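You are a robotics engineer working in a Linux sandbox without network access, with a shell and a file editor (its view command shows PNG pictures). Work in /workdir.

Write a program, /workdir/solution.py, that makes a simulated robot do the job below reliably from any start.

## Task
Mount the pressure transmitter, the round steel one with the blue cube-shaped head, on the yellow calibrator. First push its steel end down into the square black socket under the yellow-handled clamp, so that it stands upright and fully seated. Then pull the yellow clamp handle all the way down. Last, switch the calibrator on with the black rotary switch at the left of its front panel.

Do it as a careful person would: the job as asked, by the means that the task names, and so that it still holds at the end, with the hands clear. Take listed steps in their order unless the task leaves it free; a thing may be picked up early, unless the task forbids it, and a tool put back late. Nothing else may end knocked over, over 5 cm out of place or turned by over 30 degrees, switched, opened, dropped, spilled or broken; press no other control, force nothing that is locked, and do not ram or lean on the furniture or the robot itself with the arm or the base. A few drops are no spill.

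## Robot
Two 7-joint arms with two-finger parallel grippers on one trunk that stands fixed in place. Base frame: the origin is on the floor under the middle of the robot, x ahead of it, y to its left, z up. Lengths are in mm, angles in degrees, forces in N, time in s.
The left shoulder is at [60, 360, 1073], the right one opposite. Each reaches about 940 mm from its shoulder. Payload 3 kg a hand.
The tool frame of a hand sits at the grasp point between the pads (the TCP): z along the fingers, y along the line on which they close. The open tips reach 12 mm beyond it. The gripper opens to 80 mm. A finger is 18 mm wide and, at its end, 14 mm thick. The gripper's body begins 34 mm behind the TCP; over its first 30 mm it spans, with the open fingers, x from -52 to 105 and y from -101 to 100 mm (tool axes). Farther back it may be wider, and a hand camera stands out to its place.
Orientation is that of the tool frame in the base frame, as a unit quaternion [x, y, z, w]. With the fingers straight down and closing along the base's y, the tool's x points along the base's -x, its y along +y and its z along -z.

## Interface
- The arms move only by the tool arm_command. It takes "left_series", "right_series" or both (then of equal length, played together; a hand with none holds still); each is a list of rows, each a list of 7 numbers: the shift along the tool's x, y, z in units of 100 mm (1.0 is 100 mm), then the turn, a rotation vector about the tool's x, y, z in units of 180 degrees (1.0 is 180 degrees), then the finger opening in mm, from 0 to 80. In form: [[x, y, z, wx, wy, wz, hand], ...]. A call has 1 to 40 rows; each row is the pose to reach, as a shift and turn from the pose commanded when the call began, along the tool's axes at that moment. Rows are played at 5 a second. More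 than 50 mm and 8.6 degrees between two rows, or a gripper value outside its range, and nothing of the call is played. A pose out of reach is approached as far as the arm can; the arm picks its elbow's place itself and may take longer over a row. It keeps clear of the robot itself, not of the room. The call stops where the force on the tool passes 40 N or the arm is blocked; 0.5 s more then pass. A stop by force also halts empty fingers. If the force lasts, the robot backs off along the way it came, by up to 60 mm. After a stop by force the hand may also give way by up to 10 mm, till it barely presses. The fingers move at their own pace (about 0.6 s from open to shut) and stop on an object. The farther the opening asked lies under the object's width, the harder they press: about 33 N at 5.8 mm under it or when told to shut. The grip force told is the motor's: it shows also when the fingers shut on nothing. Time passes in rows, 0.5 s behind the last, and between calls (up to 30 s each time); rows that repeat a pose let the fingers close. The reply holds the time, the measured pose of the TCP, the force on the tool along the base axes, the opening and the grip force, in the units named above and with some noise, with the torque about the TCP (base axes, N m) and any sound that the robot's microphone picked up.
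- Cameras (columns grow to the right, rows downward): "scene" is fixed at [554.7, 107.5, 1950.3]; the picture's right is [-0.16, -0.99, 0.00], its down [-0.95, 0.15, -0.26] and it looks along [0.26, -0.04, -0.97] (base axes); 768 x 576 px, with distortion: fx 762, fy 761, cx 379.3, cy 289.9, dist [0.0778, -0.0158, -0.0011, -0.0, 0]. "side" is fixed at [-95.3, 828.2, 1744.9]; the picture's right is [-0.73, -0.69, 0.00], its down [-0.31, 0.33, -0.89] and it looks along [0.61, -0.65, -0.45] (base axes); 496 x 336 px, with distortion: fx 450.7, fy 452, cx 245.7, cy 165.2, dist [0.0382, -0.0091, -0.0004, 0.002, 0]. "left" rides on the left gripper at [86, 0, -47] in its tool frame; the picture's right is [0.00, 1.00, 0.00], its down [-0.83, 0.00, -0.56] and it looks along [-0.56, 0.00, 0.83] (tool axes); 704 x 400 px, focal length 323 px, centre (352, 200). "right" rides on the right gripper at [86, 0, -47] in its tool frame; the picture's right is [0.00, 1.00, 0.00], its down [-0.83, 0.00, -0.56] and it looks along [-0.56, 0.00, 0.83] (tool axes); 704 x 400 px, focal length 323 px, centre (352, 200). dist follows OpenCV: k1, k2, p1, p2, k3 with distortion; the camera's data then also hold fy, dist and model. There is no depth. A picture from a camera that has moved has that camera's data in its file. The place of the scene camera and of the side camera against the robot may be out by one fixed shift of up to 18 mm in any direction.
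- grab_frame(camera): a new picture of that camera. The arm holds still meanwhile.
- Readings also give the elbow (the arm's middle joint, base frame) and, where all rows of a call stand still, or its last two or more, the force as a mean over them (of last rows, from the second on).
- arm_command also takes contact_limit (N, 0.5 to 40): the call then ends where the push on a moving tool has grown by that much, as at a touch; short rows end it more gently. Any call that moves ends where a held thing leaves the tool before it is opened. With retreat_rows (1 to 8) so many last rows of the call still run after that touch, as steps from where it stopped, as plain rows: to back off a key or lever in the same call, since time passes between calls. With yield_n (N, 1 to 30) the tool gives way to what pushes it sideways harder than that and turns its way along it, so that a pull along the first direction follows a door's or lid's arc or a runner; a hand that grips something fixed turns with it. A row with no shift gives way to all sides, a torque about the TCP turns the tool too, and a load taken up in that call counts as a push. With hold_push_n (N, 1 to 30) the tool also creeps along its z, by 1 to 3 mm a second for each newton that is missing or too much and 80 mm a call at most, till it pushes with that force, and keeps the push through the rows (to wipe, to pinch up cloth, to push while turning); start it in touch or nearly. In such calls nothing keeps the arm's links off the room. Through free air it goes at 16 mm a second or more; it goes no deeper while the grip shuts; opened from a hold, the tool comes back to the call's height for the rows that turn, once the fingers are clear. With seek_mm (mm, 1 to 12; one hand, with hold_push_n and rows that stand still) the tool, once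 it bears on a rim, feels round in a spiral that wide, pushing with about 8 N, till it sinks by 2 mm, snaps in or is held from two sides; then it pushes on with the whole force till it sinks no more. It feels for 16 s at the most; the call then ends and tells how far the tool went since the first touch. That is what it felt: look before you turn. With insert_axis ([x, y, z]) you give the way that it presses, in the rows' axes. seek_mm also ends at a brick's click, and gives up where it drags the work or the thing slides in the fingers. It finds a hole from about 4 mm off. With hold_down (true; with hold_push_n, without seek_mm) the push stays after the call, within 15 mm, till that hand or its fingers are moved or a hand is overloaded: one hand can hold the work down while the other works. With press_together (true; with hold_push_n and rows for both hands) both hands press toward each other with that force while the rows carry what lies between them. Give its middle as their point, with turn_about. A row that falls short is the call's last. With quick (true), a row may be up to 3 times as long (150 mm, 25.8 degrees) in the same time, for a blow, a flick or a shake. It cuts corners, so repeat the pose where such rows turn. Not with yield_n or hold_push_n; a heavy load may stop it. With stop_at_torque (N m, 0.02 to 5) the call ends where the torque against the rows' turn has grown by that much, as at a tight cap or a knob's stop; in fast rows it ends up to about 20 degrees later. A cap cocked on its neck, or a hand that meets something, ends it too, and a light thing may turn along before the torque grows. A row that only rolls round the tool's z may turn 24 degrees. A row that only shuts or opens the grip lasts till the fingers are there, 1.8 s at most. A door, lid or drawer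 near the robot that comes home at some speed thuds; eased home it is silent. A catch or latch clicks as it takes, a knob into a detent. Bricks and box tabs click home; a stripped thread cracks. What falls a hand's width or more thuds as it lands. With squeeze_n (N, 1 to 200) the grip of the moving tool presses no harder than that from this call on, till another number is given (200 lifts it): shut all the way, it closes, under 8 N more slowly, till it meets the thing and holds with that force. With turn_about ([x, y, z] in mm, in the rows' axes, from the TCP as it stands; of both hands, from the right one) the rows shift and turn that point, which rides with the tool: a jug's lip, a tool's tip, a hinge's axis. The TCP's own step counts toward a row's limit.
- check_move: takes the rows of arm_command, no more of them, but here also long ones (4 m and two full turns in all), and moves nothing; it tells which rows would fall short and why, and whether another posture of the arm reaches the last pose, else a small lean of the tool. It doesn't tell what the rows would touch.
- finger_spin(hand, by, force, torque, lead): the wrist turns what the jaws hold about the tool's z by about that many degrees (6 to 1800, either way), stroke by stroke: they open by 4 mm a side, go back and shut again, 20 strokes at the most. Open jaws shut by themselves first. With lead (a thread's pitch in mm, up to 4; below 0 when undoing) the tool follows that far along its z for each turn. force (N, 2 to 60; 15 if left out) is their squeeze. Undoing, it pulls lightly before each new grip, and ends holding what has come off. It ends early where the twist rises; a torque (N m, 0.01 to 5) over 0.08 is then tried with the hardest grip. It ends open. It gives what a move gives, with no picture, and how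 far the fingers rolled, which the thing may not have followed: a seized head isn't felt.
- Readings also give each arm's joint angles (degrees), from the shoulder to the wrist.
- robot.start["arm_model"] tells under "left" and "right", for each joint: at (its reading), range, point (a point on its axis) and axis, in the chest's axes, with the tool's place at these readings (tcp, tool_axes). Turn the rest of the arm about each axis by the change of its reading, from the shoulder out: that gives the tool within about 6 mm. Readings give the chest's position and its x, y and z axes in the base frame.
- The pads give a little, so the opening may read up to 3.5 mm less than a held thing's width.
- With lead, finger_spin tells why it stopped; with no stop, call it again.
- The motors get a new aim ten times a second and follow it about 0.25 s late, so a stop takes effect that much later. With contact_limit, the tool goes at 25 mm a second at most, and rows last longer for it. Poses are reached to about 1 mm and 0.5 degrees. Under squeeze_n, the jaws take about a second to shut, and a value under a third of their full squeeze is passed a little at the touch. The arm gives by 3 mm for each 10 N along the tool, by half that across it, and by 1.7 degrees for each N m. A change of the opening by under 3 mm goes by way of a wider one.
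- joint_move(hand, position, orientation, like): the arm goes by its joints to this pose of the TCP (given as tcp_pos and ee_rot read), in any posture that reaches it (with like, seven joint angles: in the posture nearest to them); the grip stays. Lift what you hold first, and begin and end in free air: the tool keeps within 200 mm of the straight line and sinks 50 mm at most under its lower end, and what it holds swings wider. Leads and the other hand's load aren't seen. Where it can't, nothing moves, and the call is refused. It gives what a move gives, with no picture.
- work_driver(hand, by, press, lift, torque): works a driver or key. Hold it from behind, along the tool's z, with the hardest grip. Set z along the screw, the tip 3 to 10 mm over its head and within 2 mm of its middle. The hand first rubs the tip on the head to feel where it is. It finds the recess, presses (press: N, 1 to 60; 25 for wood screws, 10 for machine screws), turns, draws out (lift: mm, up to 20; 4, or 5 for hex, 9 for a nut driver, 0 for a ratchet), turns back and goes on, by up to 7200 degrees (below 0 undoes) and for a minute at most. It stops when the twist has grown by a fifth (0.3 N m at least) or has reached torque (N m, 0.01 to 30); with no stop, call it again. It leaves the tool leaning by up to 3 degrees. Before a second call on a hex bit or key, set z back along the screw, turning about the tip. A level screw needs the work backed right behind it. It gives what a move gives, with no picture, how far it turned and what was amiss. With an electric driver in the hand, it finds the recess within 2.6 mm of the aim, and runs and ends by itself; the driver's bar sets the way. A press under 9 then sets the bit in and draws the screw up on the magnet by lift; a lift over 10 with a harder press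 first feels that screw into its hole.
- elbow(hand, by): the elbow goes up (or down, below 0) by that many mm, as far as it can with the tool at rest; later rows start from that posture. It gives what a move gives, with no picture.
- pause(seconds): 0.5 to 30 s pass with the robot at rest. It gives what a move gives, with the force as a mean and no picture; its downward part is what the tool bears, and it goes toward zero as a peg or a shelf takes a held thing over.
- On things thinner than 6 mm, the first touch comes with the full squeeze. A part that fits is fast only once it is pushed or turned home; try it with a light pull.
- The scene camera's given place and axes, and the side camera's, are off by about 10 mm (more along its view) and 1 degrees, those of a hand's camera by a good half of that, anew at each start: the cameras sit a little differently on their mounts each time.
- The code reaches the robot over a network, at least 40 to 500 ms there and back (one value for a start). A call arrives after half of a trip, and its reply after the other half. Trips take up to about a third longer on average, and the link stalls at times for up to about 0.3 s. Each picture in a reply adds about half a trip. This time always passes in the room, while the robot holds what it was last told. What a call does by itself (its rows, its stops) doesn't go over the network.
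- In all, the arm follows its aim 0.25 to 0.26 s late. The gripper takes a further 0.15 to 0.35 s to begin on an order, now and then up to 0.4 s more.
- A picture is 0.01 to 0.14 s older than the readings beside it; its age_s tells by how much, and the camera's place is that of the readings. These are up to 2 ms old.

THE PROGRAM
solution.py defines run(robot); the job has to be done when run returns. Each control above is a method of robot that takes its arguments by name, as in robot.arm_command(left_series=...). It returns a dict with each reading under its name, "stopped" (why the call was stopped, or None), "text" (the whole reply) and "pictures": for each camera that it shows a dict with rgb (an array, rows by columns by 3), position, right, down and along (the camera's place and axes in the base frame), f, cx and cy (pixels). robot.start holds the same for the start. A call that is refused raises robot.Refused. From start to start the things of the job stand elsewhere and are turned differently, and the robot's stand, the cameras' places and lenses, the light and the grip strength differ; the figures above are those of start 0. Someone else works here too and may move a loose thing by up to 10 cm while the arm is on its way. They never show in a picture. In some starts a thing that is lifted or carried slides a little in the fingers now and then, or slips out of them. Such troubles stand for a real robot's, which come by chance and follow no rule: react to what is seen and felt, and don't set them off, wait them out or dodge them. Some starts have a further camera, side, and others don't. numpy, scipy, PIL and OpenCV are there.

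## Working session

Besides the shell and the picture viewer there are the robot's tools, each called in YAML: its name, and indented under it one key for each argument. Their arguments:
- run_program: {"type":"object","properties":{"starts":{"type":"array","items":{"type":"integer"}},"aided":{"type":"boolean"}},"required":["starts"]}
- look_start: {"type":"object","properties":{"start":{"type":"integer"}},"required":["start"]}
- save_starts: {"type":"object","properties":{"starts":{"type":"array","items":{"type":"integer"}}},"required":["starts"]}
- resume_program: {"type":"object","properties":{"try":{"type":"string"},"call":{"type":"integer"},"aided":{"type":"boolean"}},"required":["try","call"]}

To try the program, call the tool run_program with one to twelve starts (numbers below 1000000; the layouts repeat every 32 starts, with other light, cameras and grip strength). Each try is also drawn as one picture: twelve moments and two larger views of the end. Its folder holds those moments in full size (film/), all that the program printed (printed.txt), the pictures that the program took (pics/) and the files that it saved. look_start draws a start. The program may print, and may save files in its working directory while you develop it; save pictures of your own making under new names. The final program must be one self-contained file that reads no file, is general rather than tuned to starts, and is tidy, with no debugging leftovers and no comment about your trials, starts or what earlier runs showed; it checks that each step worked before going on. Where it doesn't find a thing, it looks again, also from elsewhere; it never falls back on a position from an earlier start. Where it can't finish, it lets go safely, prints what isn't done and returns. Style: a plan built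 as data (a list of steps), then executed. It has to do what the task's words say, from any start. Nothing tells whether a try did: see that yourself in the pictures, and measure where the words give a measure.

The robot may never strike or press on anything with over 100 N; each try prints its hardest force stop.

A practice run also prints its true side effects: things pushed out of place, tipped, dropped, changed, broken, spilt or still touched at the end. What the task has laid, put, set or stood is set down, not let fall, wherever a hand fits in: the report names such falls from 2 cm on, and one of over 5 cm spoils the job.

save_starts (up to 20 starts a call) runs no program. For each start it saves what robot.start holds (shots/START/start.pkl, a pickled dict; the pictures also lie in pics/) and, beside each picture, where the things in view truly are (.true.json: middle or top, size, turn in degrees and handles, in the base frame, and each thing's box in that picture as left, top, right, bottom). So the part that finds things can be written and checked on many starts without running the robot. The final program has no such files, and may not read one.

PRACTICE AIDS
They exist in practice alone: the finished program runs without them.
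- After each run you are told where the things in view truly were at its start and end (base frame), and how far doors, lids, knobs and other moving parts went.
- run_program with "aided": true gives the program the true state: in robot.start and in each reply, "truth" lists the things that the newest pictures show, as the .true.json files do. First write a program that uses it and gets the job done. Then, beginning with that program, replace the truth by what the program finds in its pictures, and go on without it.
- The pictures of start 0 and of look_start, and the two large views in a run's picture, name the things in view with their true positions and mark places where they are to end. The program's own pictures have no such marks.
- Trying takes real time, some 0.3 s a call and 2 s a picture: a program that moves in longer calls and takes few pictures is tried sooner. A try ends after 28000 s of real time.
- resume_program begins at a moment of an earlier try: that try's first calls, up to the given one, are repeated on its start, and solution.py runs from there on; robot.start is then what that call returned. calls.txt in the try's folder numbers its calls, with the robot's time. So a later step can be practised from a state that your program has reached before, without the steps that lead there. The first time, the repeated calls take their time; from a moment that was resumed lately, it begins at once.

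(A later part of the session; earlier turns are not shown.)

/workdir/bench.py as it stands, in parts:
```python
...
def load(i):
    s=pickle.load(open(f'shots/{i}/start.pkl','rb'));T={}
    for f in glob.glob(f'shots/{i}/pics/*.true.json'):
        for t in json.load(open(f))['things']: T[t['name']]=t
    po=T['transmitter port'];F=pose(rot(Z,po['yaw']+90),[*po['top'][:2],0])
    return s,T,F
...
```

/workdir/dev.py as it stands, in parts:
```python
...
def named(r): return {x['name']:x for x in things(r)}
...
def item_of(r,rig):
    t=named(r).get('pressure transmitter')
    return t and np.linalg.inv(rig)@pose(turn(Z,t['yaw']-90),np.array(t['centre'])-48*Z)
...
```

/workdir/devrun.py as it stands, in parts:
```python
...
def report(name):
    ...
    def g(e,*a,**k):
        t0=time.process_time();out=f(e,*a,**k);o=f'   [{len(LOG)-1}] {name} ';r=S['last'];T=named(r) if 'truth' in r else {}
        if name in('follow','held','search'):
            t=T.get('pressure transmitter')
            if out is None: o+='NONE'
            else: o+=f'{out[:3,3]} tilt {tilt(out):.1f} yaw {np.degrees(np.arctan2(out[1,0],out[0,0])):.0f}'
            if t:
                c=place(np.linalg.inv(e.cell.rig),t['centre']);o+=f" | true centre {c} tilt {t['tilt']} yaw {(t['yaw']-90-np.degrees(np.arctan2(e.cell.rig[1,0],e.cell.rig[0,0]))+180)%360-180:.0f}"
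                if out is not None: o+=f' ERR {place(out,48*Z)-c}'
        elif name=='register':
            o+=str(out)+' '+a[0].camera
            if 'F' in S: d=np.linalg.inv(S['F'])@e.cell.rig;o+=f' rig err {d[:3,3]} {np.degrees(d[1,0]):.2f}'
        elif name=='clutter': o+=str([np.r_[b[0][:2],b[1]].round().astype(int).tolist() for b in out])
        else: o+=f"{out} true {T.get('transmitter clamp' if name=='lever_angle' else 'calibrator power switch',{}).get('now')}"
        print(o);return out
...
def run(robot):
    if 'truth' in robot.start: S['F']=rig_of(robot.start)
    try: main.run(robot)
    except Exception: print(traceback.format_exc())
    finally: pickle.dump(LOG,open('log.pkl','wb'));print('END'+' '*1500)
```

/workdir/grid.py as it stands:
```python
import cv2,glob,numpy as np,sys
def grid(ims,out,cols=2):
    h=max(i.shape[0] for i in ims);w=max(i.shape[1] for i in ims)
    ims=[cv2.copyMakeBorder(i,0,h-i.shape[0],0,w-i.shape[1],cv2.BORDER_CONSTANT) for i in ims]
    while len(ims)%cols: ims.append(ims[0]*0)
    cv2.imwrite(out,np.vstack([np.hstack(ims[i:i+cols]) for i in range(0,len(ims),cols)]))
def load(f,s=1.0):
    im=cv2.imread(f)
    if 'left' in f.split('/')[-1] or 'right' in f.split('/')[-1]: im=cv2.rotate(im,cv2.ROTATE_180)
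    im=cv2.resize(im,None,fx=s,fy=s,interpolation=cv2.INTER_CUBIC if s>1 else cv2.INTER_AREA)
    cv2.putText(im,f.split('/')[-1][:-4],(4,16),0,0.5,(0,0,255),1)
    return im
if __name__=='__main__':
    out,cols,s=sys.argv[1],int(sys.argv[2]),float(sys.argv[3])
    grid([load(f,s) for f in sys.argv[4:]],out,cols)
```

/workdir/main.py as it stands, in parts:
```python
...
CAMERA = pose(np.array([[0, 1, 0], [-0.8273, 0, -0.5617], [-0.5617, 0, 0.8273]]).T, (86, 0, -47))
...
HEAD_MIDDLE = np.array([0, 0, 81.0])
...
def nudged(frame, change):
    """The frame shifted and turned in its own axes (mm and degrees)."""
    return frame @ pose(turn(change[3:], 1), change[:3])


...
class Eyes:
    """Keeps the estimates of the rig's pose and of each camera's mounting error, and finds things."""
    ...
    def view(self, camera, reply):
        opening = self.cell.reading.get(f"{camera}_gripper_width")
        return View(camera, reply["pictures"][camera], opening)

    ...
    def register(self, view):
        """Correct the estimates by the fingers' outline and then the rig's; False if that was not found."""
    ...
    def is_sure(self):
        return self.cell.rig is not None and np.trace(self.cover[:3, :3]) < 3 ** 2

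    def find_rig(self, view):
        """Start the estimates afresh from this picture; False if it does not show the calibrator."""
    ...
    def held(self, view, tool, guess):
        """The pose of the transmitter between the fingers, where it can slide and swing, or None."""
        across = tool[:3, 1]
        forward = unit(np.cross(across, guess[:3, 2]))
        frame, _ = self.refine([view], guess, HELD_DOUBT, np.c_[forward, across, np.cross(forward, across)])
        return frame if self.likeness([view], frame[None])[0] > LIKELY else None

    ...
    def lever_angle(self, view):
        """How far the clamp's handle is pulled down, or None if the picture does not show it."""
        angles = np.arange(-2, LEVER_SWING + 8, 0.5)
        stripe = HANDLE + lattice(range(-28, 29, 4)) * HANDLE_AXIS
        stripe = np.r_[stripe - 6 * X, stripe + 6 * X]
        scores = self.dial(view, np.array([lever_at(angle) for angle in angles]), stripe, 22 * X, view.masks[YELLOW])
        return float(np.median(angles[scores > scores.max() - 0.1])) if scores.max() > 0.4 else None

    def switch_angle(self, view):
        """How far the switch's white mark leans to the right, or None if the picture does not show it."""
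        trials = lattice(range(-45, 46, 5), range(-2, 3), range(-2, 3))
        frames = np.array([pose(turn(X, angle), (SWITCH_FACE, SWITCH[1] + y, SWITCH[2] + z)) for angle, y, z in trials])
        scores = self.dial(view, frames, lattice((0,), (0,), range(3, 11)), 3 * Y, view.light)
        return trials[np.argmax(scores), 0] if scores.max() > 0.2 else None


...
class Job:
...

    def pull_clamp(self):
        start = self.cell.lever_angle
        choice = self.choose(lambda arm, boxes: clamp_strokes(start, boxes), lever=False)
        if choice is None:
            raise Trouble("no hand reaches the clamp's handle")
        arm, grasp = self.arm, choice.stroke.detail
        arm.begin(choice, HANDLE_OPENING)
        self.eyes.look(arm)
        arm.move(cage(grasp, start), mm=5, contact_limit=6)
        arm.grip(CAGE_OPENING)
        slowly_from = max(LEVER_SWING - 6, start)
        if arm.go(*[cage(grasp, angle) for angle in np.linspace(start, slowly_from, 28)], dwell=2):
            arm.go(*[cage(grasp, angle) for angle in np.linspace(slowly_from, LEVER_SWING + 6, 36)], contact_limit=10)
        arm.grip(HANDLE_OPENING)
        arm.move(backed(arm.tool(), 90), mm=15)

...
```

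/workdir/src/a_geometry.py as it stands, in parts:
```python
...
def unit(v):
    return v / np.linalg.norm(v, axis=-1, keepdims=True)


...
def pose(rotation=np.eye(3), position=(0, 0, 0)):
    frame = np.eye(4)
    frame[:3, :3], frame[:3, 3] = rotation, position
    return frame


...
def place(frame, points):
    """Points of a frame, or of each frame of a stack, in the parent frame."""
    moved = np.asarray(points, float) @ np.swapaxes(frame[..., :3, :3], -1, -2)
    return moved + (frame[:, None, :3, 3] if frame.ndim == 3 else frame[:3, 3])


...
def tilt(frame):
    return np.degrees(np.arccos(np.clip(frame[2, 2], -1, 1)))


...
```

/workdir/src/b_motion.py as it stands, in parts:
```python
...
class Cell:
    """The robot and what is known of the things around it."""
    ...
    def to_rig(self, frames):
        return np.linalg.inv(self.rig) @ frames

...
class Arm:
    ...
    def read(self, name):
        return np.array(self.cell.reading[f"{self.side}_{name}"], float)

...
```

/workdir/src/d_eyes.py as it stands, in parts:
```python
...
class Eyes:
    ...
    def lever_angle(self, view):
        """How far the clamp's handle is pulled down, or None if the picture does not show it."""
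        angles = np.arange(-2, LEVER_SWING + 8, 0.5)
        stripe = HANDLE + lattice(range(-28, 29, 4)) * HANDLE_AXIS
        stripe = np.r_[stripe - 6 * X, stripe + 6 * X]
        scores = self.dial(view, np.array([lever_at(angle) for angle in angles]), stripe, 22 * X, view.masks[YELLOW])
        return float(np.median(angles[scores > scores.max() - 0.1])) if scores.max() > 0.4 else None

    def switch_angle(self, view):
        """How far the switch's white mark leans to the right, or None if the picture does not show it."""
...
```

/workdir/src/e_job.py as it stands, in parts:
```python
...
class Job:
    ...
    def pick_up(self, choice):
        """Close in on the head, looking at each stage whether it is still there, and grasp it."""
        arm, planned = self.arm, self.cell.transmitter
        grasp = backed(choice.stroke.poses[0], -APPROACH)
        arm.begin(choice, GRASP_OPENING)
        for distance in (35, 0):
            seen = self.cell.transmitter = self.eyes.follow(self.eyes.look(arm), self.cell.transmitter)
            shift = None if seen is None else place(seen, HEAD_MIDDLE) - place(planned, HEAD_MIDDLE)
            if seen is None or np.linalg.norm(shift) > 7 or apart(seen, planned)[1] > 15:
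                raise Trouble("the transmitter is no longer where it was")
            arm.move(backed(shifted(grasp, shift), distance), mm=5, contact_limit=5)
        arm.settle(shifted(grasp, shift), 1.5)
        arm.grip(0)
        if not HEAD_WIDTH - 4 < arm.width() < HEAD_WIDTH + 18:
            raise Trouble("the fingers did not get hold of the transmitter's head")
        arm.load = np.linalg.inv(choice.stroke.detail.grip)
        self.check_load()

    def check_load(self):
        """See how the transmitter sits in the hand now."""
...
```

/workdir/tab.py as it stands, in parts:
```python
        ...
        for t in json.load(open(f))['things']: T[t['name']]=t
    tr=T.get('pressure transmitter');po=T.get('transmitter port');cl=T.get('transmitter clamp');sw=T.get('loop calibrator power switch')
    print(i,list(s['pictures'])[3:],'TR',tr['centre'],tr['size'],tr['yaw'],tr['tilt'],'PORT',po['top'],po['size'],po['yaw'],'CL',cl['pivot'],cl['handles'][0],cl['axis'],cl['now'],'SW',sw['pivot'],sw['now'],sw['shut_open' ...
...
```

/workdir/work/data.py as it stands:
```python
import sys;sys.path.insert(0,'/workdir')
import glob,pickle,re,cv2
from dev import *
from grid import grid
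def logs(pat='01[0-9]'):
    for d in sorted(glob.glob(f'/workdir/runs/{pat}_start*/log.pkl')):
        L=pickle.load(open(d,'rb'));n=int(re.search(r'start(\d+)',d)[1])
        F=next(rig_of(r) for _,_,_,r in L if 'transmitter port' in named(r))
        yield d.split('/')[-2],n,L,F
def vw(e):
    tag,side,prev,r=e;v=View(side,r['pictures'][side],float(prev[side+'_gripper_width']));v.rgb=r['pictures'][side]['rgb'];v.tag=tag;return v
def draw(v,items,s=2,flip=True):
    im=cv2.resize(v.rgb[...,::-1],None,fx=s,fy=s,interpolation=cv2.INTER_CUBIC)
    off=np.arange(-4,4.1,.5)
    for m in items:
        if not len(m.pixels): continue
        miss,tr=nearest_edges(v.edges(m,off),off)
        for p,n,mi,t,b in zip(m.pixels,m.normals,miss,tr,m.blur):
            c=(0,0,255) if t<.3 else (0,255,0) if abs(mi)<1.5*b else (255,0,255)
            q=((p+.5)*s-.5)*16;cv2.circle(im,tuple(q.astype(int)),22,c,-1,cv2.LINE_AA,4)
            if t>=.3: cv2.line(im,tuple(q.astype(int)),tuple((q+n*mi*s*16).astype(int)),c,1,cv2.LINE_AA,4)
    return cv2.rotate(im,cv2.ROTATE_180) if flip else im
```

```bash
cd /workdir; sed -i "s/'calibrator power switch'/'loop calibrator power switch'/" devrun.py; cat > work/t10.py <<'E'
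from data import *
import time,bench,json
class R: pass
rng=np.random.default_rng(1)
for name,n,L,F in logs('01[2-9]'):
    r=R();r.start=s=bench.load(n)[0];c=Cell(r);e=Eyes(c);v0=e.view('scene',s);assert e.find_rig(v0);print('##',name);o=[]
    for k,en in enumerate(L):
        v=vw(en);tr=item_of(en[3],F);T=named(en[3])
        if k and L[k-1][0]=='pull_clamp': c.lever_angle=85
        if k>2 and tr is not None: c.transmitter=np.linalg.inv(c.rig)@F@tr
        ok=e.register(v);d=np.linalg.inv(F)@c.rig
        if k<3: print(k,ok,'rig',d[:3,3],f'{np.degrees(d[1,0]):.2f}',e.is_sure())
        lv=T.get('transmitter clamp',{}).get('now');sw=T.get('loop calibrator power switch',{}).get('now')
        o.append(f"{k}: {e.lever_angle(v)}/{None if lv is None else 85-lv} {e.switch_angle(v)}/{None if sw is None else sw-35}".replace('None','-').replace('.0',''))
        if k in(3,4) and tr is not None and v.tag!='trouble':
            tool=c.to_rig(v.given@np.linalg.inv(CAMERA));tr=np.linalg.inv(d)@tr;res=[]
            for j in range(5):
                ac=tool[:3,1];fw=unit(np.cross(ac,tr[:3,2]));A=pose(np.c_[fw,ac,np.cross(fw,ac)],place(tr,HEAD_MIDDLE))
                g=nudged(A,rng.uniform(-1,1,6)*[7,1,7,0,9,4]*(j>0))@np.linalg.inv(A)@tr;t=e.held(v,tool,g)
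                res.append('NONE' if t is None else f'{(t[:3,3]-tr[:3,3])@A[:3,:3]} {tilt(t):.1f}')
            print('   held',*res)
    print(' | '.join(o))
E
time python work/t10.py
```

```text
## 012_start0
0 True rig [ 1.9  2.4 -2. ] 0.76 True
1 True rig [ 0.6  0.4 -1.8] 0.39 True
2 True rig [-0.1 -0.4 -0.5] 0.13 True
   held [-0.8  0.1  1.4] 0.5 [-0.9  0.1  1.4] 0.7 [-0.7  0.1  1.4] 0.3 [-0.7  0.1  1.4] 0.3 [-0.8  0.2  1.4] 0.5
   held [-0.9  0.2  1.7] 1.0 [-0.9  0.2  1.7] 0.9 [-0.9  0.2  1.7] 1.0 [-0.9  0.2  1.7] 0.8 [-0.9  0.2  1.7] 1.0
0: -/0 -40/-35 | 1: -/0 -25/-35 | 2: -/0 -35/-35 | 3: -/0 -30/-35 | 4: -/0 -30/-35 | 5: -/0 -35/-35 | 6: 0.25/0 -/-35 | 7: 85/85 -/-35 | 8: -/85 -35/-35 | 9: -/85 -45/-35 | 10: -/85 35/35
## 012_start13
0 True rig [ 1.1  1.3 -1.9] 0.15 True
1 True rig [ 0.6  1.2 -2.5] 0.21 True
2 True rig [ 0.3  0.9 -1.7] 0.15 True
   held [ 8.4  1.2 -0.1] 4.6 [5.8 0.5 4.3] 6.2 [ 8.3  1.2 -0.8] 3.6 [ 8.8  1.4 -1.2] 4.0 [8.4 1.1 0.1] 4.8
   held [-1.7  0.   0.1] 2.6 [-1.8  0.   0.4] 2.5 [-1.7  0.  -0. ] 2.8 [-1.6  0.1 -0.4] 2.9 [-1.6  0.  -0.2] 2.9
0: -/0 -30/-35 | 1: 47.75/0 -30/-35 | 2: -/0 -/-35 | 3: -/0 -/-35 | 4: -/0 -/-35 | 5: -/0 -45/-35 | 6: -/0 -/-35 | 7: -/0 -/-35 | 8: -/0 -35/-35 | 9: -/0 -35/-35 | 10: 0.25/0 -/-35 | 11: 85/85 -/-35 | 12: -/85 -35/-35 | 13: -/85 -30/-35 | 14: -/85 30/35
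## 012_start5
0 True rig [ 1.2 -1.2 -3. ] 0.05 True
1 True rig [ 0.9 -1.2 -3.5] 0.10 True
2 True rig [ 1.  -1.1 -1.7] -0.00 True
   held [-0.  -0.8 -0.1] 0.8 [ 0.  -0.7 -0.1] 0.7 NONE [19.3  0.   4.4] 13.6 [-0.  -0.8 -0.1] 0.8
   held [ 0.5 -1.3 -0.2] 0.5 [ 0.5 -1.3 -0.2] 0.4 [ 0.5 -1.3 -0.2] 0.5 [ 0.5 -1.3 -0.2] 0.4 [ 0.4 -1.3 -0.2] 0.6
0: -/0 -/-35 | 1: 47.75/0 -30/-35 | 2: -/0 -35/-35 | 3: -/0 -/-35 | 4: -/0 -35/-35 | 5: -/0 -35/-35 | 6: 0/0 -/-35 | 7: 85/85 -40/-35 | 8: 48.25/85 -35/-35 | 9: 85/85 -35/-35 | 10: -/85 -35/-35 | 11: -/85 -35/-35 | 12: -/85 35/35
## 012_start7
0 True rig [1.7 1.  0.6] 0.11 True
1 True rig [ 0.7  0.2 -0.1] 0.04 True
2 True rig [0.2 0.5 0.6] -0.02 True
   held [1.1 0.  2.4] 0.7 [ 0.9 -0.1  2.3] 0.6 [ 1.2 -0.   2.4] 0.7 [1.1 0.  2.4] 0.7 [ 0.9 -0.   2.3] 0.5
   held [ 0.7 -0.7  2.2] 0.6 [ 0.7 -0.7  2.2] 0.8 [ 0.7 -0.7  2.2] 0.8 [ 0.7 -0.7  2.2] 0.8 [ 0.6 -0.6  2.1] 0.5
0: 46.75/0 -35/-35 | 1: -/0 -30/-35 | 2: -/0 -40/-35 | 3: -/0 -35/-35 | 4: -/0 -35/-35 | 5: -/0 -30/-35 | 6: 0/0 -/-35 | 7: 85/85 -/-35 | 8: -/85 -30/-35 | 9: -/85 -25/-35 | 10: -/85 40/35
## 013_start1
0 True rig [ 0.2 -2.2 -1. ] -0.43 True
1 True rig [ 0.  -0.7 -0.4] -0.10 True
2 True rig [ 0.3 -0.7  0.2] 0.02 True
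   held [ 0.1 -0.1  2. ] 0.2 [ 0.  -0.1  1.9] 0.2 [ 0.1 -0.2  2. ] 0.2 [ 0.1 -0.1  2. ] 0.1 [-0.  -0.1  1.9] 0.4
   held [-0.6 -0.4  2.2] 0.5 [-0.7 -0.4  2.2] 0.7 [-0.7 -0.4  2.2] 0.7 [-0.5 -0.3  2.2] 0.4 [-0.5 -0.4  2.2] 0.4
0: -/0 -35/-35 | 1: -/0 -30/-35 | 2: -/0 -35/-35 | 3: -/0 -35/-35 | 4: -/0 -45/-35 | 5: -/0 -35/-35 | 6: 0/0 -/-35 | 7: 85/85 -/-35 | 8: -/85 -40/-35 | 9: -/85 -40/-35 | 10: -/85 35/35
## 013_start10
0 True rig [-1.1 -0.6 -1.4] 0.15 True
1 True rig [ 0.2  0.3 -0.4] 0.21 True
2 True rig [0.5 0.4 0.2] 0.23 True
   held [ 0.  -0.4  2.1] 0.4 [24.9 -0.6  5.3] 10.6 [-0.1 -0.4  2.1] 0.7 [-0.2 -0.3  2.1] 0.7 [ 0.4 -0.5  2.2] 0.2
   held [0.4 0.  1.8] 0.2 [0.5 0.  1.8] 0.2 [0.5 0.  1.9] 0.1 [0.5 0.  1.8] 0.2 [0.5 0.  1.9] 0.1
0: 46.75/0 -35/-35 | 1: -/0 -35/-35 | 2: -/0 -35/-35 | 3: -/0 -/-35 | 4: -/0 -30/-35 | 5: -/0 -45/-35 | 6: 0/0 -/-35 | 7: 85/85 -/-35 | 8: -/85 -40/-35 | 9: -/85 -35/-35 | 10: -/85 40/35
## 013_start2
0 True rig [ 1.   1.7 -0.2] 0.23 True
1 True rig [ 0.7  1.2 -0.2] 0.13 True
2 True rig [0.3 1.2 0.1] 0.04 True
   held [-0.7  0.1  1.2] 0.6 [-0.5  0.1  1.2] 0.4 [ 7.   0.3 12.3] 5.7 [-0.8  0.1  1.3] 0.8 [-0.4  0.1  1.2] 0.3
   held [-0.   0.2  1.1] 0.7 [-0.   0.2  1.1] 0.8 [0.  0.2 1.1] 0.7 [-0.   0.2  1.1] 0.7 [-0.1  0.2  1.1] 0.7
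0: 45.25/0 -35/-35 | 1: -/0 -30/-35 | 2: -/0 -/-35 | 3: -/0 -/-35 | 4: -/0 -35/-35 | 5: -/0 -35/-35 | 6: 0/0 -/-35 | 7: 84.5/84.6 -/-35 | 8: -/84.6 -30/-35 | 9: -/84.6 -45/-35 | 10: -/84.6 40/35
## 013_start3
0 True rig [-1.1 -1.7 -0.7] -0.19 True
1 True rig [-0.6 -0.3 -0.9] -0.00 True
2 True rig [-0.5 -0.3 -1. ] -0.05 True
   held [ 0.1 -0.5 -0.1] 0.4 [ 0.2 -0.5 -0. ] 0.2 [-0.4 -0.1 -0.6] 2.0 [-0.1 -0.3 -0.5] 1.3 [-0.  -0.4 -0.2] 0.7
   held [-0.7 -0.4 -0.2] 0.3 [-0.7 -0.4 -0.3] 0.4 [-0.7 -0.5 -0.2] 0.4 [-0.7 -0.4 -0.2] 0.3 [-0.7 -0.4 -0.3] 0.5
0: 45.25/0 -35/-35 | 1: -/0 -35/-35 | 2: -/0 -/-35 | 3: -/0 -/-35 | 4: -/0 -35/-35 | 5: -/0 -35/-35 | 6: 0/0 -/-35 | 7: 85/85 -/-35 | 8: -/85 -35/-35 | 9: -/85 -40/-35 | 10: -/85 30/35
## 013_start4
0 True rig [ 0.4  1.9 -0.1] 0.41 True
1 True rig [ 0.5  0.4 -0. ] 0.14 True
2 True rig [0.5 0.4 0.5] 0.08 True
   held [ 0.1 -0.1  1.8] 0.3 [ 0.1 -0.1  1.8] 0.2 [ 0.  -0.1  1.9] 0.3 [ 0.1 -0.   1.8] 0.3 [ 0.1 -0.1  1.8] 0.2
   held [ 0.6 -0.2  1.9] 0.2 [ 0.6 -0.2  1.8] 0.3 [ 0.6 -0.2  1.9] 0.2 [ 0.6 -0.2  1.8] 0.3 [ 0.6 -0.2  1.9] 0.1
0: -/0 -30/-35 | 1: -/0 -35/-35 | 2: -/0 -35/-35 | 3: -/0 -45/-35 | 4: -/0 -35/-35 | 5: -/0 -30/-35 | 6: 0/0 -/-35 | 7: 85/85 -/-35 | 8: -/85 -40/-35 | 9: -/85 -40/-35 | 10: -/85 30/35
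## 013_start6
0 True rig [ 0.4 -0.9 -1.6] 0.05 True
1 True rig [-0.6 -0.3 -1.5] 0.11 True
2 True rig [-0.  -0.1 -0.6] 0.25 True
   held [-0.3 -1.1  2. ] 0.7 [-0.7 -1.1  1.9] 1.2 [-0.  -1.2  2. ] 0.6 NONE [-0.3 -1.1  2. ] 0.7
0: -/0 -35/-35 | 1: -/0 -30/-35 | 2: -/0 -/-35 | 3: -/0 -/-35 | 4: -/0 -/-35 | 5: -/0 -25/-35 | 6: -/0 -35/-35
## 013_start8
0 True rig [ 1.9  1.7 -0.2] -0.12 True
1 True rig [ 0.8  1.  -1.2] -0.02 True
2 True rig [ 0.5  0.2 -1.4] -0.18 True
   held [0.  0.7 0.7] 0.5 [-0.   0.7  0.7] 0.6 [-0.1  0.7  0.7] 0.8 NONE [-0.   0.7  0.7] 0.5
   held [-0.4  0.7  0.5] 0.1 [-0.4  0.7  0.5] 0.1 [-0.5  0.6  0.5] 0.3 [-0.3  0.6  0.6] 0.2 [-0.5  0.7  0.5] 0.3
0: -/0 -35/-35 | 1: 49/0 -35/-35 | 2: -/0 -/-35 | 3: -/0 -/-35 | 4: -/0 -35/-35 | 5: -/0 -35/-35 | 6: 0/0 -/-35 | 7: 85/85 -30/-35 | 8: -/85 -30/-35 | 9: -/85 -30/-35 | 10: -/85 -35/-35
## 013_start9
0 True rig [ 1.5  0.  -0.3] 0.12 True
1 True rig [ 0.2 -0.5 -0.8] 0.07 True
2 False rig [ 0.2 -0.5 -0.8] 0.07 True
   held [-0.8 -0.1  1.7] 0.2 [-0.8 -0.2  1.7] 0.1 [-0.6 -0.1  1.8] 0.2 NONE [-0.9 -0.1  1.7] 0.3
   held [ 0.2 -0.2  2.1] 0.1 [ 0.2 -0.2  2.1] 0.3 [ 0.2 -0.2  2.1] 0.2 [ 0.2 -0.2  2.1] 0.1 [ 0.2 -0.2  2.1] 0.1
0: 45.5/0 -30/-35 | 1: -/0 -30/-35 | 2: -/0 -/-35 | 3: -/0 -/-35 | 4: -/0 -35/-35 | 5: -/0 -35/-35 | 6: 0.25/0 -/-35 | 7: 85/85 -/-35 | 8: -/85 -40/-35 | 9: -/85 -40/-35 | 10: -/85 45/35
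real	0m36.185s
user	1m6.001s
sys	0m0.283s
```

```bash
cd /workdir; python - <<'E'
p='src/d_eyes.py';s=open(p).read()
s=s.replace("if scores.max() > 0.4 else None\n\n    def switch_angle","if scores.max() > 0.75 else None\n\n    def switch_angle")
open(p,'w').write(s)
p='src/e_job.py';s=open(p).read()
s=s.replace('''        arm.load = np.linalg.inv(choice.stroke.detail.grip)
        self.check_load()
''','''        arm.load = np.linalg.inv(choice.stroke.detail.grip)
''')
open(p,'w').write(s)
E
python work/t10.py | grep -v "held\|rig" | sed 's/ [-0-9]*\/[-0-9]*\( |\|$\)/ |/g' | cut -c1-200
```

```text
## 012_start0
0: -/0 | 1: -/0 | 2: -/0 | 3: -/0 | 4: -/0 | 5: -/0 | 6: -/0 | 7: 85/85 | 8: -/85 | 9: -/85 | 10: -/85 |
## 012_start13
0: -/0 | 1: -/0 | 2: -/0 | 3: -/0 | 4: -/0 | 5: -/0 | 6: -/0 | 7: -/0 | 8: -/0 | 9: -/0 | 10: 0.25/0 | 11: 85/85 | 12: -/85 | 13: -/85 | 14: -/85 |
## 012_start5
0: -/0 | 1: -/0 | 2: -/0 | 3: -/0 | 4: -/0 | 5: -/0 | 6: 0/0 | 7: 85/85 | 8: -/85 | 9: 85/85 | 10: -/85 | 11: -/85 | 12: -/85 |
## 012_start7
0: -/0 | 1: -/0 | 2: -/0 | 3: -/0 | 4: -/0 | 5: -/0 | 6: 0/0 | 7: 85/85 | 8: -/85 | 9: -/85 | 10: -/85 |
## 013_start1
0: -/0 | 1: -/0 | 2: -/0 | 3: -/0 | 4: -/0 | 5: -/0 | 6: 0/0 | 7: 85/85 | 8: -/85 | 9: -/85 | 10: -/85 |
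## 013_start10
0: -/0 | 1: -/0 | 2: -/0 | 3: -/0 | 4: -/0 | 5: -/0 | 6: 0/0 | 7: 85/85 | 8: -/85 | 9: -/85 | 10: -/85 |
## 013_start2
0: -/0 | 1: -/0 | 2: -/0 | 3: -/0 | 4: -/0 | 5: -/0 | 6: 0/0 | 7: 84.5/84.6 | 8: -/84.6 | 9: -/84.6 | 10: -/84.6 |
## 013_start3
0: -/0 | 1: -/0 | 2: -/0 | 3: -/0 | 4: -/0 | 5: -/0 | 6: 0/0 | 7: 85/85 | 8: -/85 | 9: -/85 | 10: -/85 |
## 013_start4
0: -/0 | 1: -/0 | 2: -/0 | 3: -/0 | 4: -/0 | 5: -/0 | 6: 0/0 | 7: 85/85 | 8: -/85 | 9: -/85 | 10: -/85 |
## 013_start6
0: -/0 | 1: -/0 | 2: -/0 | 3: -/0 | 4: -/0 | 5: -/0 | 6: -/0 |
## 013_start8
0: -/0 | 1: -/0 | 2: -/0 | 3: -/0 | 4: -/0 | 5: -/0 | 6: 0/0 | 7: 85/85 | 8: -/85 | 9: -/85 | 10: -/85 |
## 013_start9
0: -/0 | 1: -/0 | 2: -/0 | 3: -/0 | 4: -/0 | 5: -/0 | 6: 0.25/0 | 7: 85/85 | 8: -/85 | 9: -/85 | 10: -/85 |
```

run_program:
  starts: [100,101,102,103]
  aided: true

```text
start 100: the program ran to its end; ended at 150 s after 94 calls; force stops 0; side effects: none; picture: runs/014_start100/film.png
truly, at the start (base frame, mm): pressure transmitter middle [469.0, 233.0, 898.0], turned 135.0 degrees; transmitter port top [757.0, 233.0, 862.0], turned -45.0 degrees; transmitter clamp middle [806.0, 283.0, 1100.0], turned to 85.0 degrees (shut 0.0, open 85.0); loop calibrator power switch middle [795.0, 377.0, 895.0], turned to -0.0 degrees (shut 0.0, open 70.0); register clamp middle [573.0, 530.0, 1050.0], turned to 85.0 degrees (shut 0.0, open 85.0); register clamp head middle [547.0, 504.0, 1020.0], slid to -0.0 (shut 0.0, open 9.0); coil test contact middle [430.0, 727.0, 1082.0], turned to 85.0 degrees (shut 0.0, open 85.0); coil test contact head middle [406.0, 703.0, 1062.0], slid to -0.0 (shut 0.0, open 9.0)
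truly, at the end (base frame, mm): pressure transmitter middle [758.0, 234.0, 910.0], turned 135.0 degrees; transmitter port top [757.0, 233.0, 862.0], turned -45.0 degrees; transmitter clamp middle [738.0, 214.0, 1011.0], turned to 0.0 degrees (shut 0.0, open 85.0); loop calibrator power switch middle [795.0, 377.0, 895.0], turned to 70.0 degrees (shut 0.0, open 70.0); register clamp middle [573.0, 530.0, 1050.0], turned to 85.0 degrees (shut 0.0, open 85.0); register clamp head middle [547.0, 504.0, 1020.0], slid to -0.0 (shut 0.0, open 9.0); coil test contact head middle [406.0, 703.0, 1062.0], slid to -0.0 (shut 0.0, open 9.0); coil test contact middle [430.0, 727.0, 1082.0], turned to 85.0 degrees (shut 0.0, open 85.0)
truly, parts that move: transmitter clamp turns from 0 (shut) to 85 (open) degrees: 85 at the start, -0 to 85 on the way, 0 at the end; loop calibrator power switch turns from 0 (shut) to 70 (open) degrees: -0 at the start, -0 to 70 on the way, 70 at the end; register clamp turns from 0 (shut) to 85 (open) degrees: 85 at the start, 85 to 85 on the way, 85 at the end; register clamp head slides from 0 (shut) to 9 (open) mm: -0 at the start, -0 to -0 on the way, -0 at the end; coil test contact turns from 0 (shut) to 85 (open) degrees: 85 at the start, 85 to 85 on the way, 85 at the end; coil test contact head slides from 0 (shut) to 9 (open) mm: -0 at the start, -0 to -0 on the way, -0 at the end; transmitter clamp head slides from 0 (shut) to 9 (open) mm: -0 at the start, -0 to 4 on the way, 4 at the end; register run button slides from 0 (shut) to 4 (open) mm: -0 at the start, -0 to -0 on the way, -0 at the end
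itch_on t 133.9 p [126.3 116.3  89.5] F [-1.3  4.2  6.1] M [-0.13, 0.06, -0.09] w 78.2 0.1 q [   2   29    0  111 -119   46   96] ['heard: click']
l switch_on t 136.2 p [106.5 116.9  88.8] F [-0.2  0.5 -0.1] M [0.04, 0.04, 0.0] w 79.5 0.1 q [   4   27    1  114 -118   48   97] []
l switch_on t 138.7 p [ 40.1 141.  112.1] F [ 0.6 -0.4  0.2] M [-0.01, -0.03, 0.0] w 79.5 0.0 q [   6   16    2  127 -116   52   98] []
   [19] register True left rig err [-0.   0.5  0.2] -0.05
   [19] switch_angle 35.0 true 70.0
   [20] register True left rig err [-0.1  0.5  0. ] -0.06
   [21] register True left rig err [-0.1  0.4 -0.1] -0.06
   [21] follow [ 1.6 -0.8 12.7] tilt 0.0 yaw 4 | true centre [ 1.6 -0.4 60.1] tilt 0 yaw 0 ERR [ 0.  -0.4  0.6]
   [22] register True left rig err [-0.1  0.3 -0.2] -0.06
   [22] lever_angle 85.0 true 0.0
   [23] register True left rig err [-0.1  0.3 -0.3] -0.05
   [23] switch_angle 35.0 true 70.0
Done: the transmitter is seated and clamped, and the calibrator is on.
END

start 101: the program ran to its end; ended at 171 s after 98 calls; force stops 0; side effects: none; picture: runs/014_start101/film.png
truly, at the start (base frame, mm): pressure transmitter middle [766.0, 8.0, 898.0], turned -77.0 degrees; transmitter port top [800.0, -70.0, 862.0], turned -90.0 degrees; transmitter clamp middle [870.0, -70.0, 1100.0], turned to 85.0 degrees (shut 0.0, open 85.0); loop calibrator power switch middle [929.0, 5.0, 895.0], turned to -0.0 degrees (shut 0.0, open 70.0)
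truly, at the end (base frame, mm): pressure transmitter middle [800.0, -70.0, 910.0], turned -90.0 degrees; transmitter port top [800.0, -70.0, 862.0], turned -90.0 degrees; transmitter clamp middle [773.0, -70.0, 1011.0], turned to 0.0 degrees (shut 0.0, open 85.0); loop calibrator power switch middle [929.0, 5.0, 895.0], turned to 70.0 degrees (shut 0.0, open 70.0)
truly, parts that move: transmitter clamp turns from 0 (shut) to 85 (open) degrees: 85 at the start, -0 to 85 on the way, 0 at the end; loop calibrator power switch turns from 0 (shut) to 70 (open) degrees: -0 at the start, -0 to 70 on the way, 70 at the end; transmitter clamp head slides from 0 (shut) to 9 (open) mm: -0 at the start, -0 to 4 on the way, 4 at the end; loop pressure dial turns from 0 (shut) to 180 (open) degrees: -0 at the start, -0 to -0 on the way, -0 at the end; logger read button slides from 0 (shut) to 4 (open) mm: -0 at the start, -0 to -0 on the way, -0 at the end; register clamp head slides from 0 (shut) to 9 (open) mm: -0 at the start, -0 to -0 on the way, -0 at the end; register clamp turns from 0 (shut) to 85 (open) degrees: 85 at the start, 85 to 85 on the way, 85 at the end; register run button slides from 0 (shut) to 4 (open) mm: -0 at the start, -0 to -0 on the way, -0 at the end
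 t 150.3 p [126.8 116.7  89.9] F [-2.2  4.7  5.6] M [-0.13, 0.12, -0.13] w 79.2 0.0 q [   5   78   35   38 -126   20   48] ['heard: click']
l switch_on t 152.7 p [106.2 118.7  89.3] F [-0.6  0.3  0.1] M [-0.01, 0.02, -0.0] w 80.2 0.1 q [   3   69   32   53 -133   24   62] []
l switch_on t 155.3 p [ 41.2 142.2 112.7] F [-0.6 -0.7 -0. ] M [0.01, 0.05, -0.03] w 80.2 0.1 q [  -4   50   33   82 -142   31   77] []
   [18] register True left rig err [-0.1  0.2 -0.6] -0.02
   [18] switch_angle 35.0 true 70.0
   [19] register True left rig err [-0.1  0.2 -0.7] -0.04
   [20] register True left rig err [-0.   0.2 -0.7] -0.04
   [20] follow [ 0.4 -0.9 12.7] tilt 0.0 yaw 180 | true centre [ 0.  -0.1 60.7] tilt 0 yaw -180 ERR [ 0.4 -0.7  0. ]
   [21] register True left rig err [ 0.   0.1 -0.7] -0.05
   [21] lever_angle 85.0 true 0.0
   [22] register True left rig err [ 0.1  0.1 -0.7] -0.05
   [22] switch_angle 30.0 true 70.0
Done: the transmitter is seated and clamped, and the calibrator is on.
END

start 102: the program ran to its end; ended at 121 s after 83 calls; force stops 0; side effects: none; picture: runs/014_start102/film.png
truly, at the start (base frame, mm): pressure transmitter middle [865.0, -16.0, 898.0], turned 43.0 degrees; transmitter port top [898.0, 92.0, 862.0], turned -45.0 degrees; transmitter clamp middle [948.0, 141.0, 1100.0], turned to 85.0 degrees (shut 0.0, open 85.0); loop calibrator power switch middle [936.0, 236.0, 895.0], turned to -0.0 degrees (shut 0.0, open 70.0)
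truly, at the end (base frame, mm): pressure transmitter middle [898.0, 93.0, 910.0], turned 105.0 degrees; transmitter port top [898.0, 92.0, 862.0], turned -45.0 degrees; transmitter clamp middle [879.0, 73.0, 1011.0], turned to 0.0 degrees (shut 0.0, open 85.0); loop calibrator power switch middle [936.0, 236.0, 895.0], turned to 70.0 degrees (shut 0.0, open 70.0); coil test contact head middle [548.0, 562.0, 1062.0], slid to -0.0 (shut 0.0, open 9.0); coil test contact middle [572.0, 586.0, 1082.0], turned to 85.0 degrees (shut 0.0, open 85.0)
truly, parts that move: transmitter clamp turns from 0 (shut) to 85 (open) degrees: 85 at the start, -0 to 85 on the way, 0 at the end; loop calibrator power switch turns from 0 (shut) to 70 (open) degrees: -0 at the start, -0 to 70 on the way, 70 at the end; register clamp head slides from 0 (shut) to 9 (open) mm: -0 at the start, -0 to -0 on the way, -0 at the end; register clamp turns from 0 (shut) to 85 (open) degrees: 85 at the start, 85 to 85 on the way, 85 at the end; transmitter clamp head slides from 0 (shut) to 9 (open) mm: -0 at the start, -0 to 4 on the way, 3.9 at the end; register drive spindle slides from -1 (shut) to 17 (open) mm: 0 at the start, 0 to 0 on the way, 0 at the end; register run button slides from 0 (shut) to 4 (open) mm: -0 at the start, -0 to -0 on the way, -0 at the end; loop pressure dial turns from 0 (shut) to 180 (open) degrees: -0 at the start, -0 to -0 on the way, -0 at the end
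6 -56  34  47] []
l switch_on t 107.3 p [133.  113.1  92.2] F [0.6 2.2 5.1] M [-0.12, 0.08, -0.01] w 78.4 0.1 q [ 25  58 -24  66 -56  34  47] ['heard: click']
l switch_on t 109.5 p [113.5 114.1  91.5] F [-0.  -0.   0.4] M [-0.01, 0.01, 0.01] w 79.5 0.1 q [ 28  55 -25  71 -58  34  50] []
l switch_on t 111.8 p [ 55.5 137.5 131.5] F [0.1 0.1 0.1] M [-0.04, 0.01, -0.0] w 79.5 0.0 q [ 36  42 -28  87 -63  35  55] []
   [17] register True left rig err [-0.2 -0.5 -0. ] -0.09
   [17] switch_angle 35.0 true 70.0
   [18] register True left rig err [-0.3 -0.7  0. ] -0.03
   [19] register True left rig err [-0.4 -0.8 -0. ] -0.01
   [19] follow [ 1.4 -0.6 12.6] tilt 0.0 yaw -32 | true centre [ 1.   1.5 60. ] tilt 0 yaw -30 ERR [ 0.4 -2.1  0.6]
   [20] register True left rig err [-0.4 -0.9 -0.1] -0.00
   [20] lever_angle 85.0 true 0.0
   [21] register True left rig err [-0.4 -0.9 -0.1] 0.01
   [21] switch_angle 40.0 true 70.0
Done: the transmitter is seated and clamped, and the calibrator is on.
END

start 103: the program ran to its end; ended at 169 s after 101 calls; force stops 0; side effects: none; picture: runs/014_start103/film.png
truly, at the start (base frame, mm): pressure transmitter middle [838.0, 146.0, 898.0], turned -117.0 degrees; transmitter port top [792.0, 198.0, 862.0], turned -45.0 degrees; transmitter clamp middle [841.0, 247.0, 1100.0], turned to 85.0 degrees (shut 0.0, open 85.0); loop calibrator power switch middle [830.0, 342.0, 895.0], turned to -0.0 degrees (shut 0.0, open 70.0); register clamp middle [608.0, 495.0, 1050.0], turned to 85.0 degrees (shut 0.0, open 85.0); register clamp head middle [582.0, 469.0, 1020.0], slid to -0.0 (shut 0.0, open 9.0); coil test contact middle [466.0, 692.0, 1082.0], turned to 85.0 degrees (shut 0.0, open 85.0); coil test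 contact head middle [441.0, 668.0, 1062.0], slid to -0.0 (shut 0.0, open 9.0); meter register middle [765.0, 622.0, 1623.0], turned -43.0 degrees
truly, at the end (base frame, mm): pressure transmitter middle [791.0, 198.0, 910.0], turned -136.0 degrees; transmitter port top [792.0, 198.0, 862.0], turned -45.0 degrees; transmitter clamp middle [773.0, 179.0, 1011.0], turned to 0.0 degrees (shut 0.0, open 85.0); loop calibrator power switch middle [830.0, 342.0, 895.0], turned to 70.0 degrees (shut 0.0, open 70.0); register clamp middle [608.0, 495.0, 1050.0], turned to 85.0 degrees (shut 0.0, open 85.0); register clamp head middle [582.0, 469.0, 1020.0], slid to -0.0 (shut 0.0, open 9.0)
truly, parts that move: transmitter clamp turns from 0 (shut) to 85 (open) degrees: 85 at the start, -0 to 85 on the way, 0 at the end; loop calibrator power switch turns from 0 (shut) to 70 (open) degrees: -0 at the start, -0 to 70 on the way, 70 at the end; register clamp turns from 0 (shut) to 85 (open) degrees: 85 at the start, 85 to 85 on the way, 85 at the end; register clamp head slides from 0 (shut) to 9 (open) mm: -0 at the start, -0 to -0 on the way, -0 at the end; coil test contact turns from 0 (shut) to 85 (open) degrees: 85 at the start, 85 to 85 on the way, 85 at the end; coil test contact head slides from 0 (shut) to 9 (open) mm: -0 at the start, -0 to -0 on the way, -0 at the end; transmitter clamp head slides from 0 (shut) to 9 (open) mm: -0 at the start, -0 to 4 on the way, 4 at the end; register drive spindle slides from -1 (shut) to 17 (open) mm: 0 at the start, 0 to 0 on the way, 0 at the end
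on t 150.6 p [126.7 115.9  90. ] F [-1.   3.   6.4] M [-0.15, 0.02, -0.05] w 78.5 0.0 q [  17   35  -14  102 -109   41   93] ['heard: click']
l switch_on t 153.0 p [105.7 115.5  90.5] F [-0.7  0.1  0.8] M [0.02, -0.01, -0.02] w 79.4 0.0 q [  19   33  -13  105 -108   44   93] []
l switch_on t 155.5 p [ 40.9 141.3 111.2] F [ 0.4  0.1 -0.4] M [-0.02, 0.01, 0.03] w 79.4 0.0 q [  23   22  -12  119 -108   48   95] []
   [18] register True left rig err [-0.2 -0.2 -0.1] -0.04
   [18] switch_angle 35.0 true 70.0
   [19] register True left rig err [-0.3 -0.2 -0.2] -0.04
   [20] register True left rig err [-0.2 -0.3 -0.2] -0.03
   [20] follow [-0.4 -0.8 12.7] tilt 0.0 yaw 91 | true centre [-0.5  1.  60.2] tilt 0 yaw 89 ERR [ 0.2 -1.8  0.5]
   [21] register True left rig err [-0.2 -0.4 -0.3] -0.02
   [21] lever_angle 85.0 true 0.0
   [22] register True left rig err [-0.2 -0.4 -0.3] -0.02
   [22] switch_angle 30.0 true 70.0
Done: the transmitter is seated and clamped, and the calibrator is on.
END
```

```bash
cd /workdir; sed -i "s/print('END'+' '\*1500)/print('-'*1200)/" devrun.py; sed 's/ M \[[^]]*\]//; s/ q \[[^]]*\]//' runs/014_start101/printed.txt | cut -c1-200 | head -100
```

```text
   [1] register True right rig err [ 0.2  0.9 -1.4] -0.00
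   [2] register True right rig err [-1.2  0.1 -2.8] 0.11
   [3] register True scene rig err [-1.2  0.1 -2.8] 0.11
   [3] search [-26.8 -16.6  18.3] tilt 91.6 yaw -169 | true centre [-32.6  77.9  50.8] tilt 0 yaw -167 ERR [ -3.1 -47.4 -33.8]
   [4] register True right rig err [-1.3  0.1 -2.8] 0.08
   [5] register True right rig err [-1.2  0.3 -2.7] 0.08
   [5] search [-33.7  78.6   0.4] tilt 0.0 yaw -166 | true centre [-32.7  77.8  50.7] tilt 0 yaw -167 ERR [-0.9  0.9 -2.4]
   [5] clutter [[-161, 186, -121, 290, 90], [-153, 338, -113, 386, 116], [-145, -190, -121, -158, 110], [-137, -350, -105, -294, 100], [103, -430, 119, -414, 130], [127, -430, 199, -406, 130]]
   choose plan_transfer ('right', np.float64(39.3), 18.0, 1.3)
r grip<begin t 30.7 p [-88.2  64.8 133.8] F [-0.3  0.7  0.3] w 59.9 0.1 []
   [6] register True right rig err [-0.7 -0.2 -1.4] -0.02
   [6] follow [-32.5  78.4   0.4] tilt 0.0 yaw -167 | true centre [-33.3  78.2  49.4] tilt 0 yaw -167 ERR [ 0.9  0.2 -1. ]
r pick_up<mount t 34.1 p [-58.   71.4 107.7] F [ 0.9  0.3 -0.3] w 59.9 0.1 []
   [7] register True right rig err [-0.6 -0.2 -1.1] -0.02
   [7] follow [-33.1  78.3   0.8] tilt 0.1 yaw -167 | true centre [-33.4  78.2  49.1] tilt 0 yaw -167 ERR [ 0.4  0.2 -0.3]
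r pick_up<mount t 37.2 p [-32.4  78.5  85.3] F [-0.1 -0.3 -0.2] w 59.9 0.1 []
r grip<pick_up t 39.4 p [-32.5  78.6  85.5] F [ 0.7 -0.1  0.8] w 29.8 33.9 []
r deliver<mount t 41.0 p [-33.6  79.  125.2] F [ 0.1 -1.  -2.2] w 29.8 34.4 []
   [8] register True right rig err [-0.6 -0.1 -1.1] -0.01
   [8] held [-34.1  78.5  41. ] tilt 0.2 yaw -166 | true centre [-33.4  79.   89.1] tilt 0 yaw -166 ERR [-0.6 -0.4 -0.1]
r deliver<mount t 43.9 p [  0.1  -0.4 123.8] F [-0.8  0.3 -1.7] w 29.8 34.3 []
   [9] register True right rig err [-0.7  0.  -1.2] -0.00
   [9] held [-0.3 -0.7 39.1] tilt 0.0 yaw 180 | true centre [-0.3 -0.  87.2] tilt 0 yaw -180 ERR [ 0.  -0.6 -0.1]
r lower<deliver t 46.9 p [  0.2  -0.8 104. ] F [-0.6 -0.7 -2.2] w 29.8 33.8 []
r lower<deliver t 49.5 p [ 0.5 -0.5 96.6] F [-0.8 -0.3  0.1] w 29.8 33.7 ["stopped in row 9 (right hand): the force on the tool changed by as much as was asked; the commanded pose now lies on the row'
   [10] register True right rig err [-0.7 -0.  -1. ] -0.00
   [10] held [ 0.2 -0.2 13.5] tilt 0.7 yaw 180 | true centre [-0.3  0.  61. ] tilt 0 yaw -180 ERR [-0.1 -0.3  0.5]
r grip<release t 52.2 p [-0.1 -0.3 97.1] F [-0.9 -0.2 -0.1] w 59.9 0.0 []
r release<deliver t 54.4 p [-56.5  -0.6 146.4] F [-0.5 -0.3  0.1] w 59.9 0.1 []
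   [11] register True right rig err [-0.7 -0.2 -1.1] 0.01
   [11] follow [ 0.4 -0.2 12.7] tilt 0.0 yaw -180 | true centre [-0.3  0.2 61.1] tilt 0 yaw 180 ERR [ 0.8 -0.3 -0.4]
   choose pull_clamp ('right', np.float64(40.7), 23.4, 1.2)
r grip<begin t 69.7 p [ 29.1 -78.3 331.8] F [ 0.7 -0.   0.5] w 63.9 0.1 []
   [12] register True right rig err [-0.9 -0.2 -1.4] 0.01
r pull_clamp t 75.1 p [ 75.7   0.3 328.7] F [-0.1  0.9 -0.1] w 63.9 0.0 []
r grip<pull_clamp t 77.3 p [ 75.8   0.1 328.8] F [-0.3 -0.6  1.1] w 27.9 0.1 []
r pull_clamp t 84.1 p [-102.3    0.5  191.8] F [0.2 1.2 0.7] w 28.2 0.5 []
r pull_clamp t 90.9 p [-105.6    2.3  168.2] F [0.3 2.9 2.5] w 28.4 1.9 ['heard: click', "stopped in row 30 (right hand): the force on the tool changed by as much as was asked; the commanded pose now 
r grip<pull_clamp t 92.9 p [-105.6   -0.   167.6] F [-0.6 -0.9 -0.2] w 64.4 0.1 []
r pull_clamp t 95.3 p [-126.1  -78.   212.2] F [ 0.2  0.2 -0.5] w 64.4 0.0 []
   [13] register True right rig err [-0.9 -0.2 -1.3] 0.02
   [13] lever_angle 85.0 true 0.0
   [14] register True left rig err [-0.8 -0.2 -1.4] 0.02
   [15] register True left rig err [-0.6 -0.  -1.4] 0.02
   choose switch_on ('left', np.float64(20.7), 12.7, 1.5)
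   [16] register True left rig err [-0.3  0.1 -0.9] -0.01
l switch_on t 119.9 p [ 98.  134.7  94.6] F [ 0.1  0.6 -0.7] w 80.1 0.2 []
   [17] register True left rig err [-0.1  0.3 -0.7] -0.01
l settle<switch_on t 121.9 p [ 97.8 135.7  94.6] F [0.1 0.4 0.3] w 80.1 0.1 []
l switch_on t 124.3 p [126.5 133.9  84.5] F [-0.5 -0.1  0.6] w 80.1 0.0 []
l settle<switch_on t 125.7 p [126.3 132.3  85.7] F [-0.3 -0.  -0.8] w 80.1 0.0 []
l settle<switch_on t 127.1 p [126.9 132.9  84.6] F [-0.2  0.2 -0.6] w 80.1 0.0 []
l settle<switch_on t 128.4 p [126.5 132.1  85.7] F [-0.5  0.8 -0.4] w 80.1 0.1 []
l settle<switch_on t 129.8 p [127.1 133.   84.4] F [0.6 0.5 0.6] w 80.1 0.1 []
l switch_on t 131.0 p [126.4 132.2  84.6] F [0.5 0.  0.2] w 80.1 0.1 []
l switch_on t 132.2 p [126.2 131.1  85.3] F [0.6 0.8 0.3] w 80.1 0.1 []
l switch_on t 133.4 p [126.4 129.6  85.2] F [-0.6 -1.1 -0.6] w 80.1 0.0 []
l switch_on t 134.6 p [126.  128.7  84.9] F [0.2 1.  0.3] w 80.1 0.0 []
l switch_on t 135.8 p [126.2 127.4  85.2] F [ 0.  -1.3  0.3] w 80.1 0.0 []
l switch_on t 137.1 p [125.9 126.3  85. ] F [-0.4  0.1  0.7] w 80.1 0.0 []
l switch_on t 138.3 p [126.6 125.8  85.5] F [0.5 2.4 0.7] w 79.6 0.0 []
l switch_on t 139.5 p [126.8 125.   85.4] F [-0.6  4.1  1.1] w 79.8 0.1 []
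l switch_on t 140.7 p [126.8 124.7  85.6] F [-0.6  4.7 -0.4] w 79.8 0.0 []
l switch_on t 141.9 p [126.8 124.6  85.6] F [-0.3  5.  -0.7] w 79.8 0.0 []
l switch_on t 143.0 p [126.7 124.3  85.8] F [-0.1  5.9 -0.7] w 79.7 0.1 []
l switch_on t 144.3 p [126.8 123.8  86. ] F [-1.7  7.9 -0.5] w 79.3 0.0 []
l switch_on t 145.5 p [126.7 123.9  86.3] F [-2.2  9.3  0.7] w 79.3 0.2 []
l switch_on t 146.7 p [126.5 121.9  88.4] F [-1.9  7.5  3.1] w 79.2 0.0 []
l switch_on t 147.9 p [126.7 120.7  89.2] F [-2.1  7.   5.3] w 79.2 0.1 []
l switch_on t 149.1 p [126.8 118.2  90.1] F [-2.4  3.8  5.1] w 79.3 0.1 []
l switch_on t 150.3 p [126.8 116.7  89.9] F [-2.2  4.7  5.6] w 79.2 0.0 ['heard: click']
l switch_on t 152.7 p [106.2 118.7  89.3] F [-0.6  0.3  0.1] w 80.2 0.1 []
l switch_on t 155.3 p [ 41.2 142.2 112.7] F [-0.6 -0.7 -0. ] w 80.2 0.1 []
   [18] register True left rig err [-0.1  0.2 -0.6] -0.02
   [18] switch_angle 35.0 true 70.0
   [19] register True left rig err [-0.1  0.2 -0.7] -0.04
   [20] register True left rig err [-0.   0.2 -0.7] -0.04
   [20] follow [ 0.4 -0.9 12.7] tilt 0.0 yaw 180 | true centre [ 0.  -0.1 60.7] tilt 0 yaw -180 ERR [ 0.4 -0.7  0. ]
   [21] register True left rig err [ 0.   0.1 -0.7] -0.05
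   [21] lever_angle 85.0 true 0.0
   [22] register True left rig err [ 0.1  0.1 -0.7] -0.05
   [22] switch_angle 30.0 true 70.0
Done: the transmitter is seated and clamped, and the calibrator is on.
END                                                                                                                                                                                                     
```

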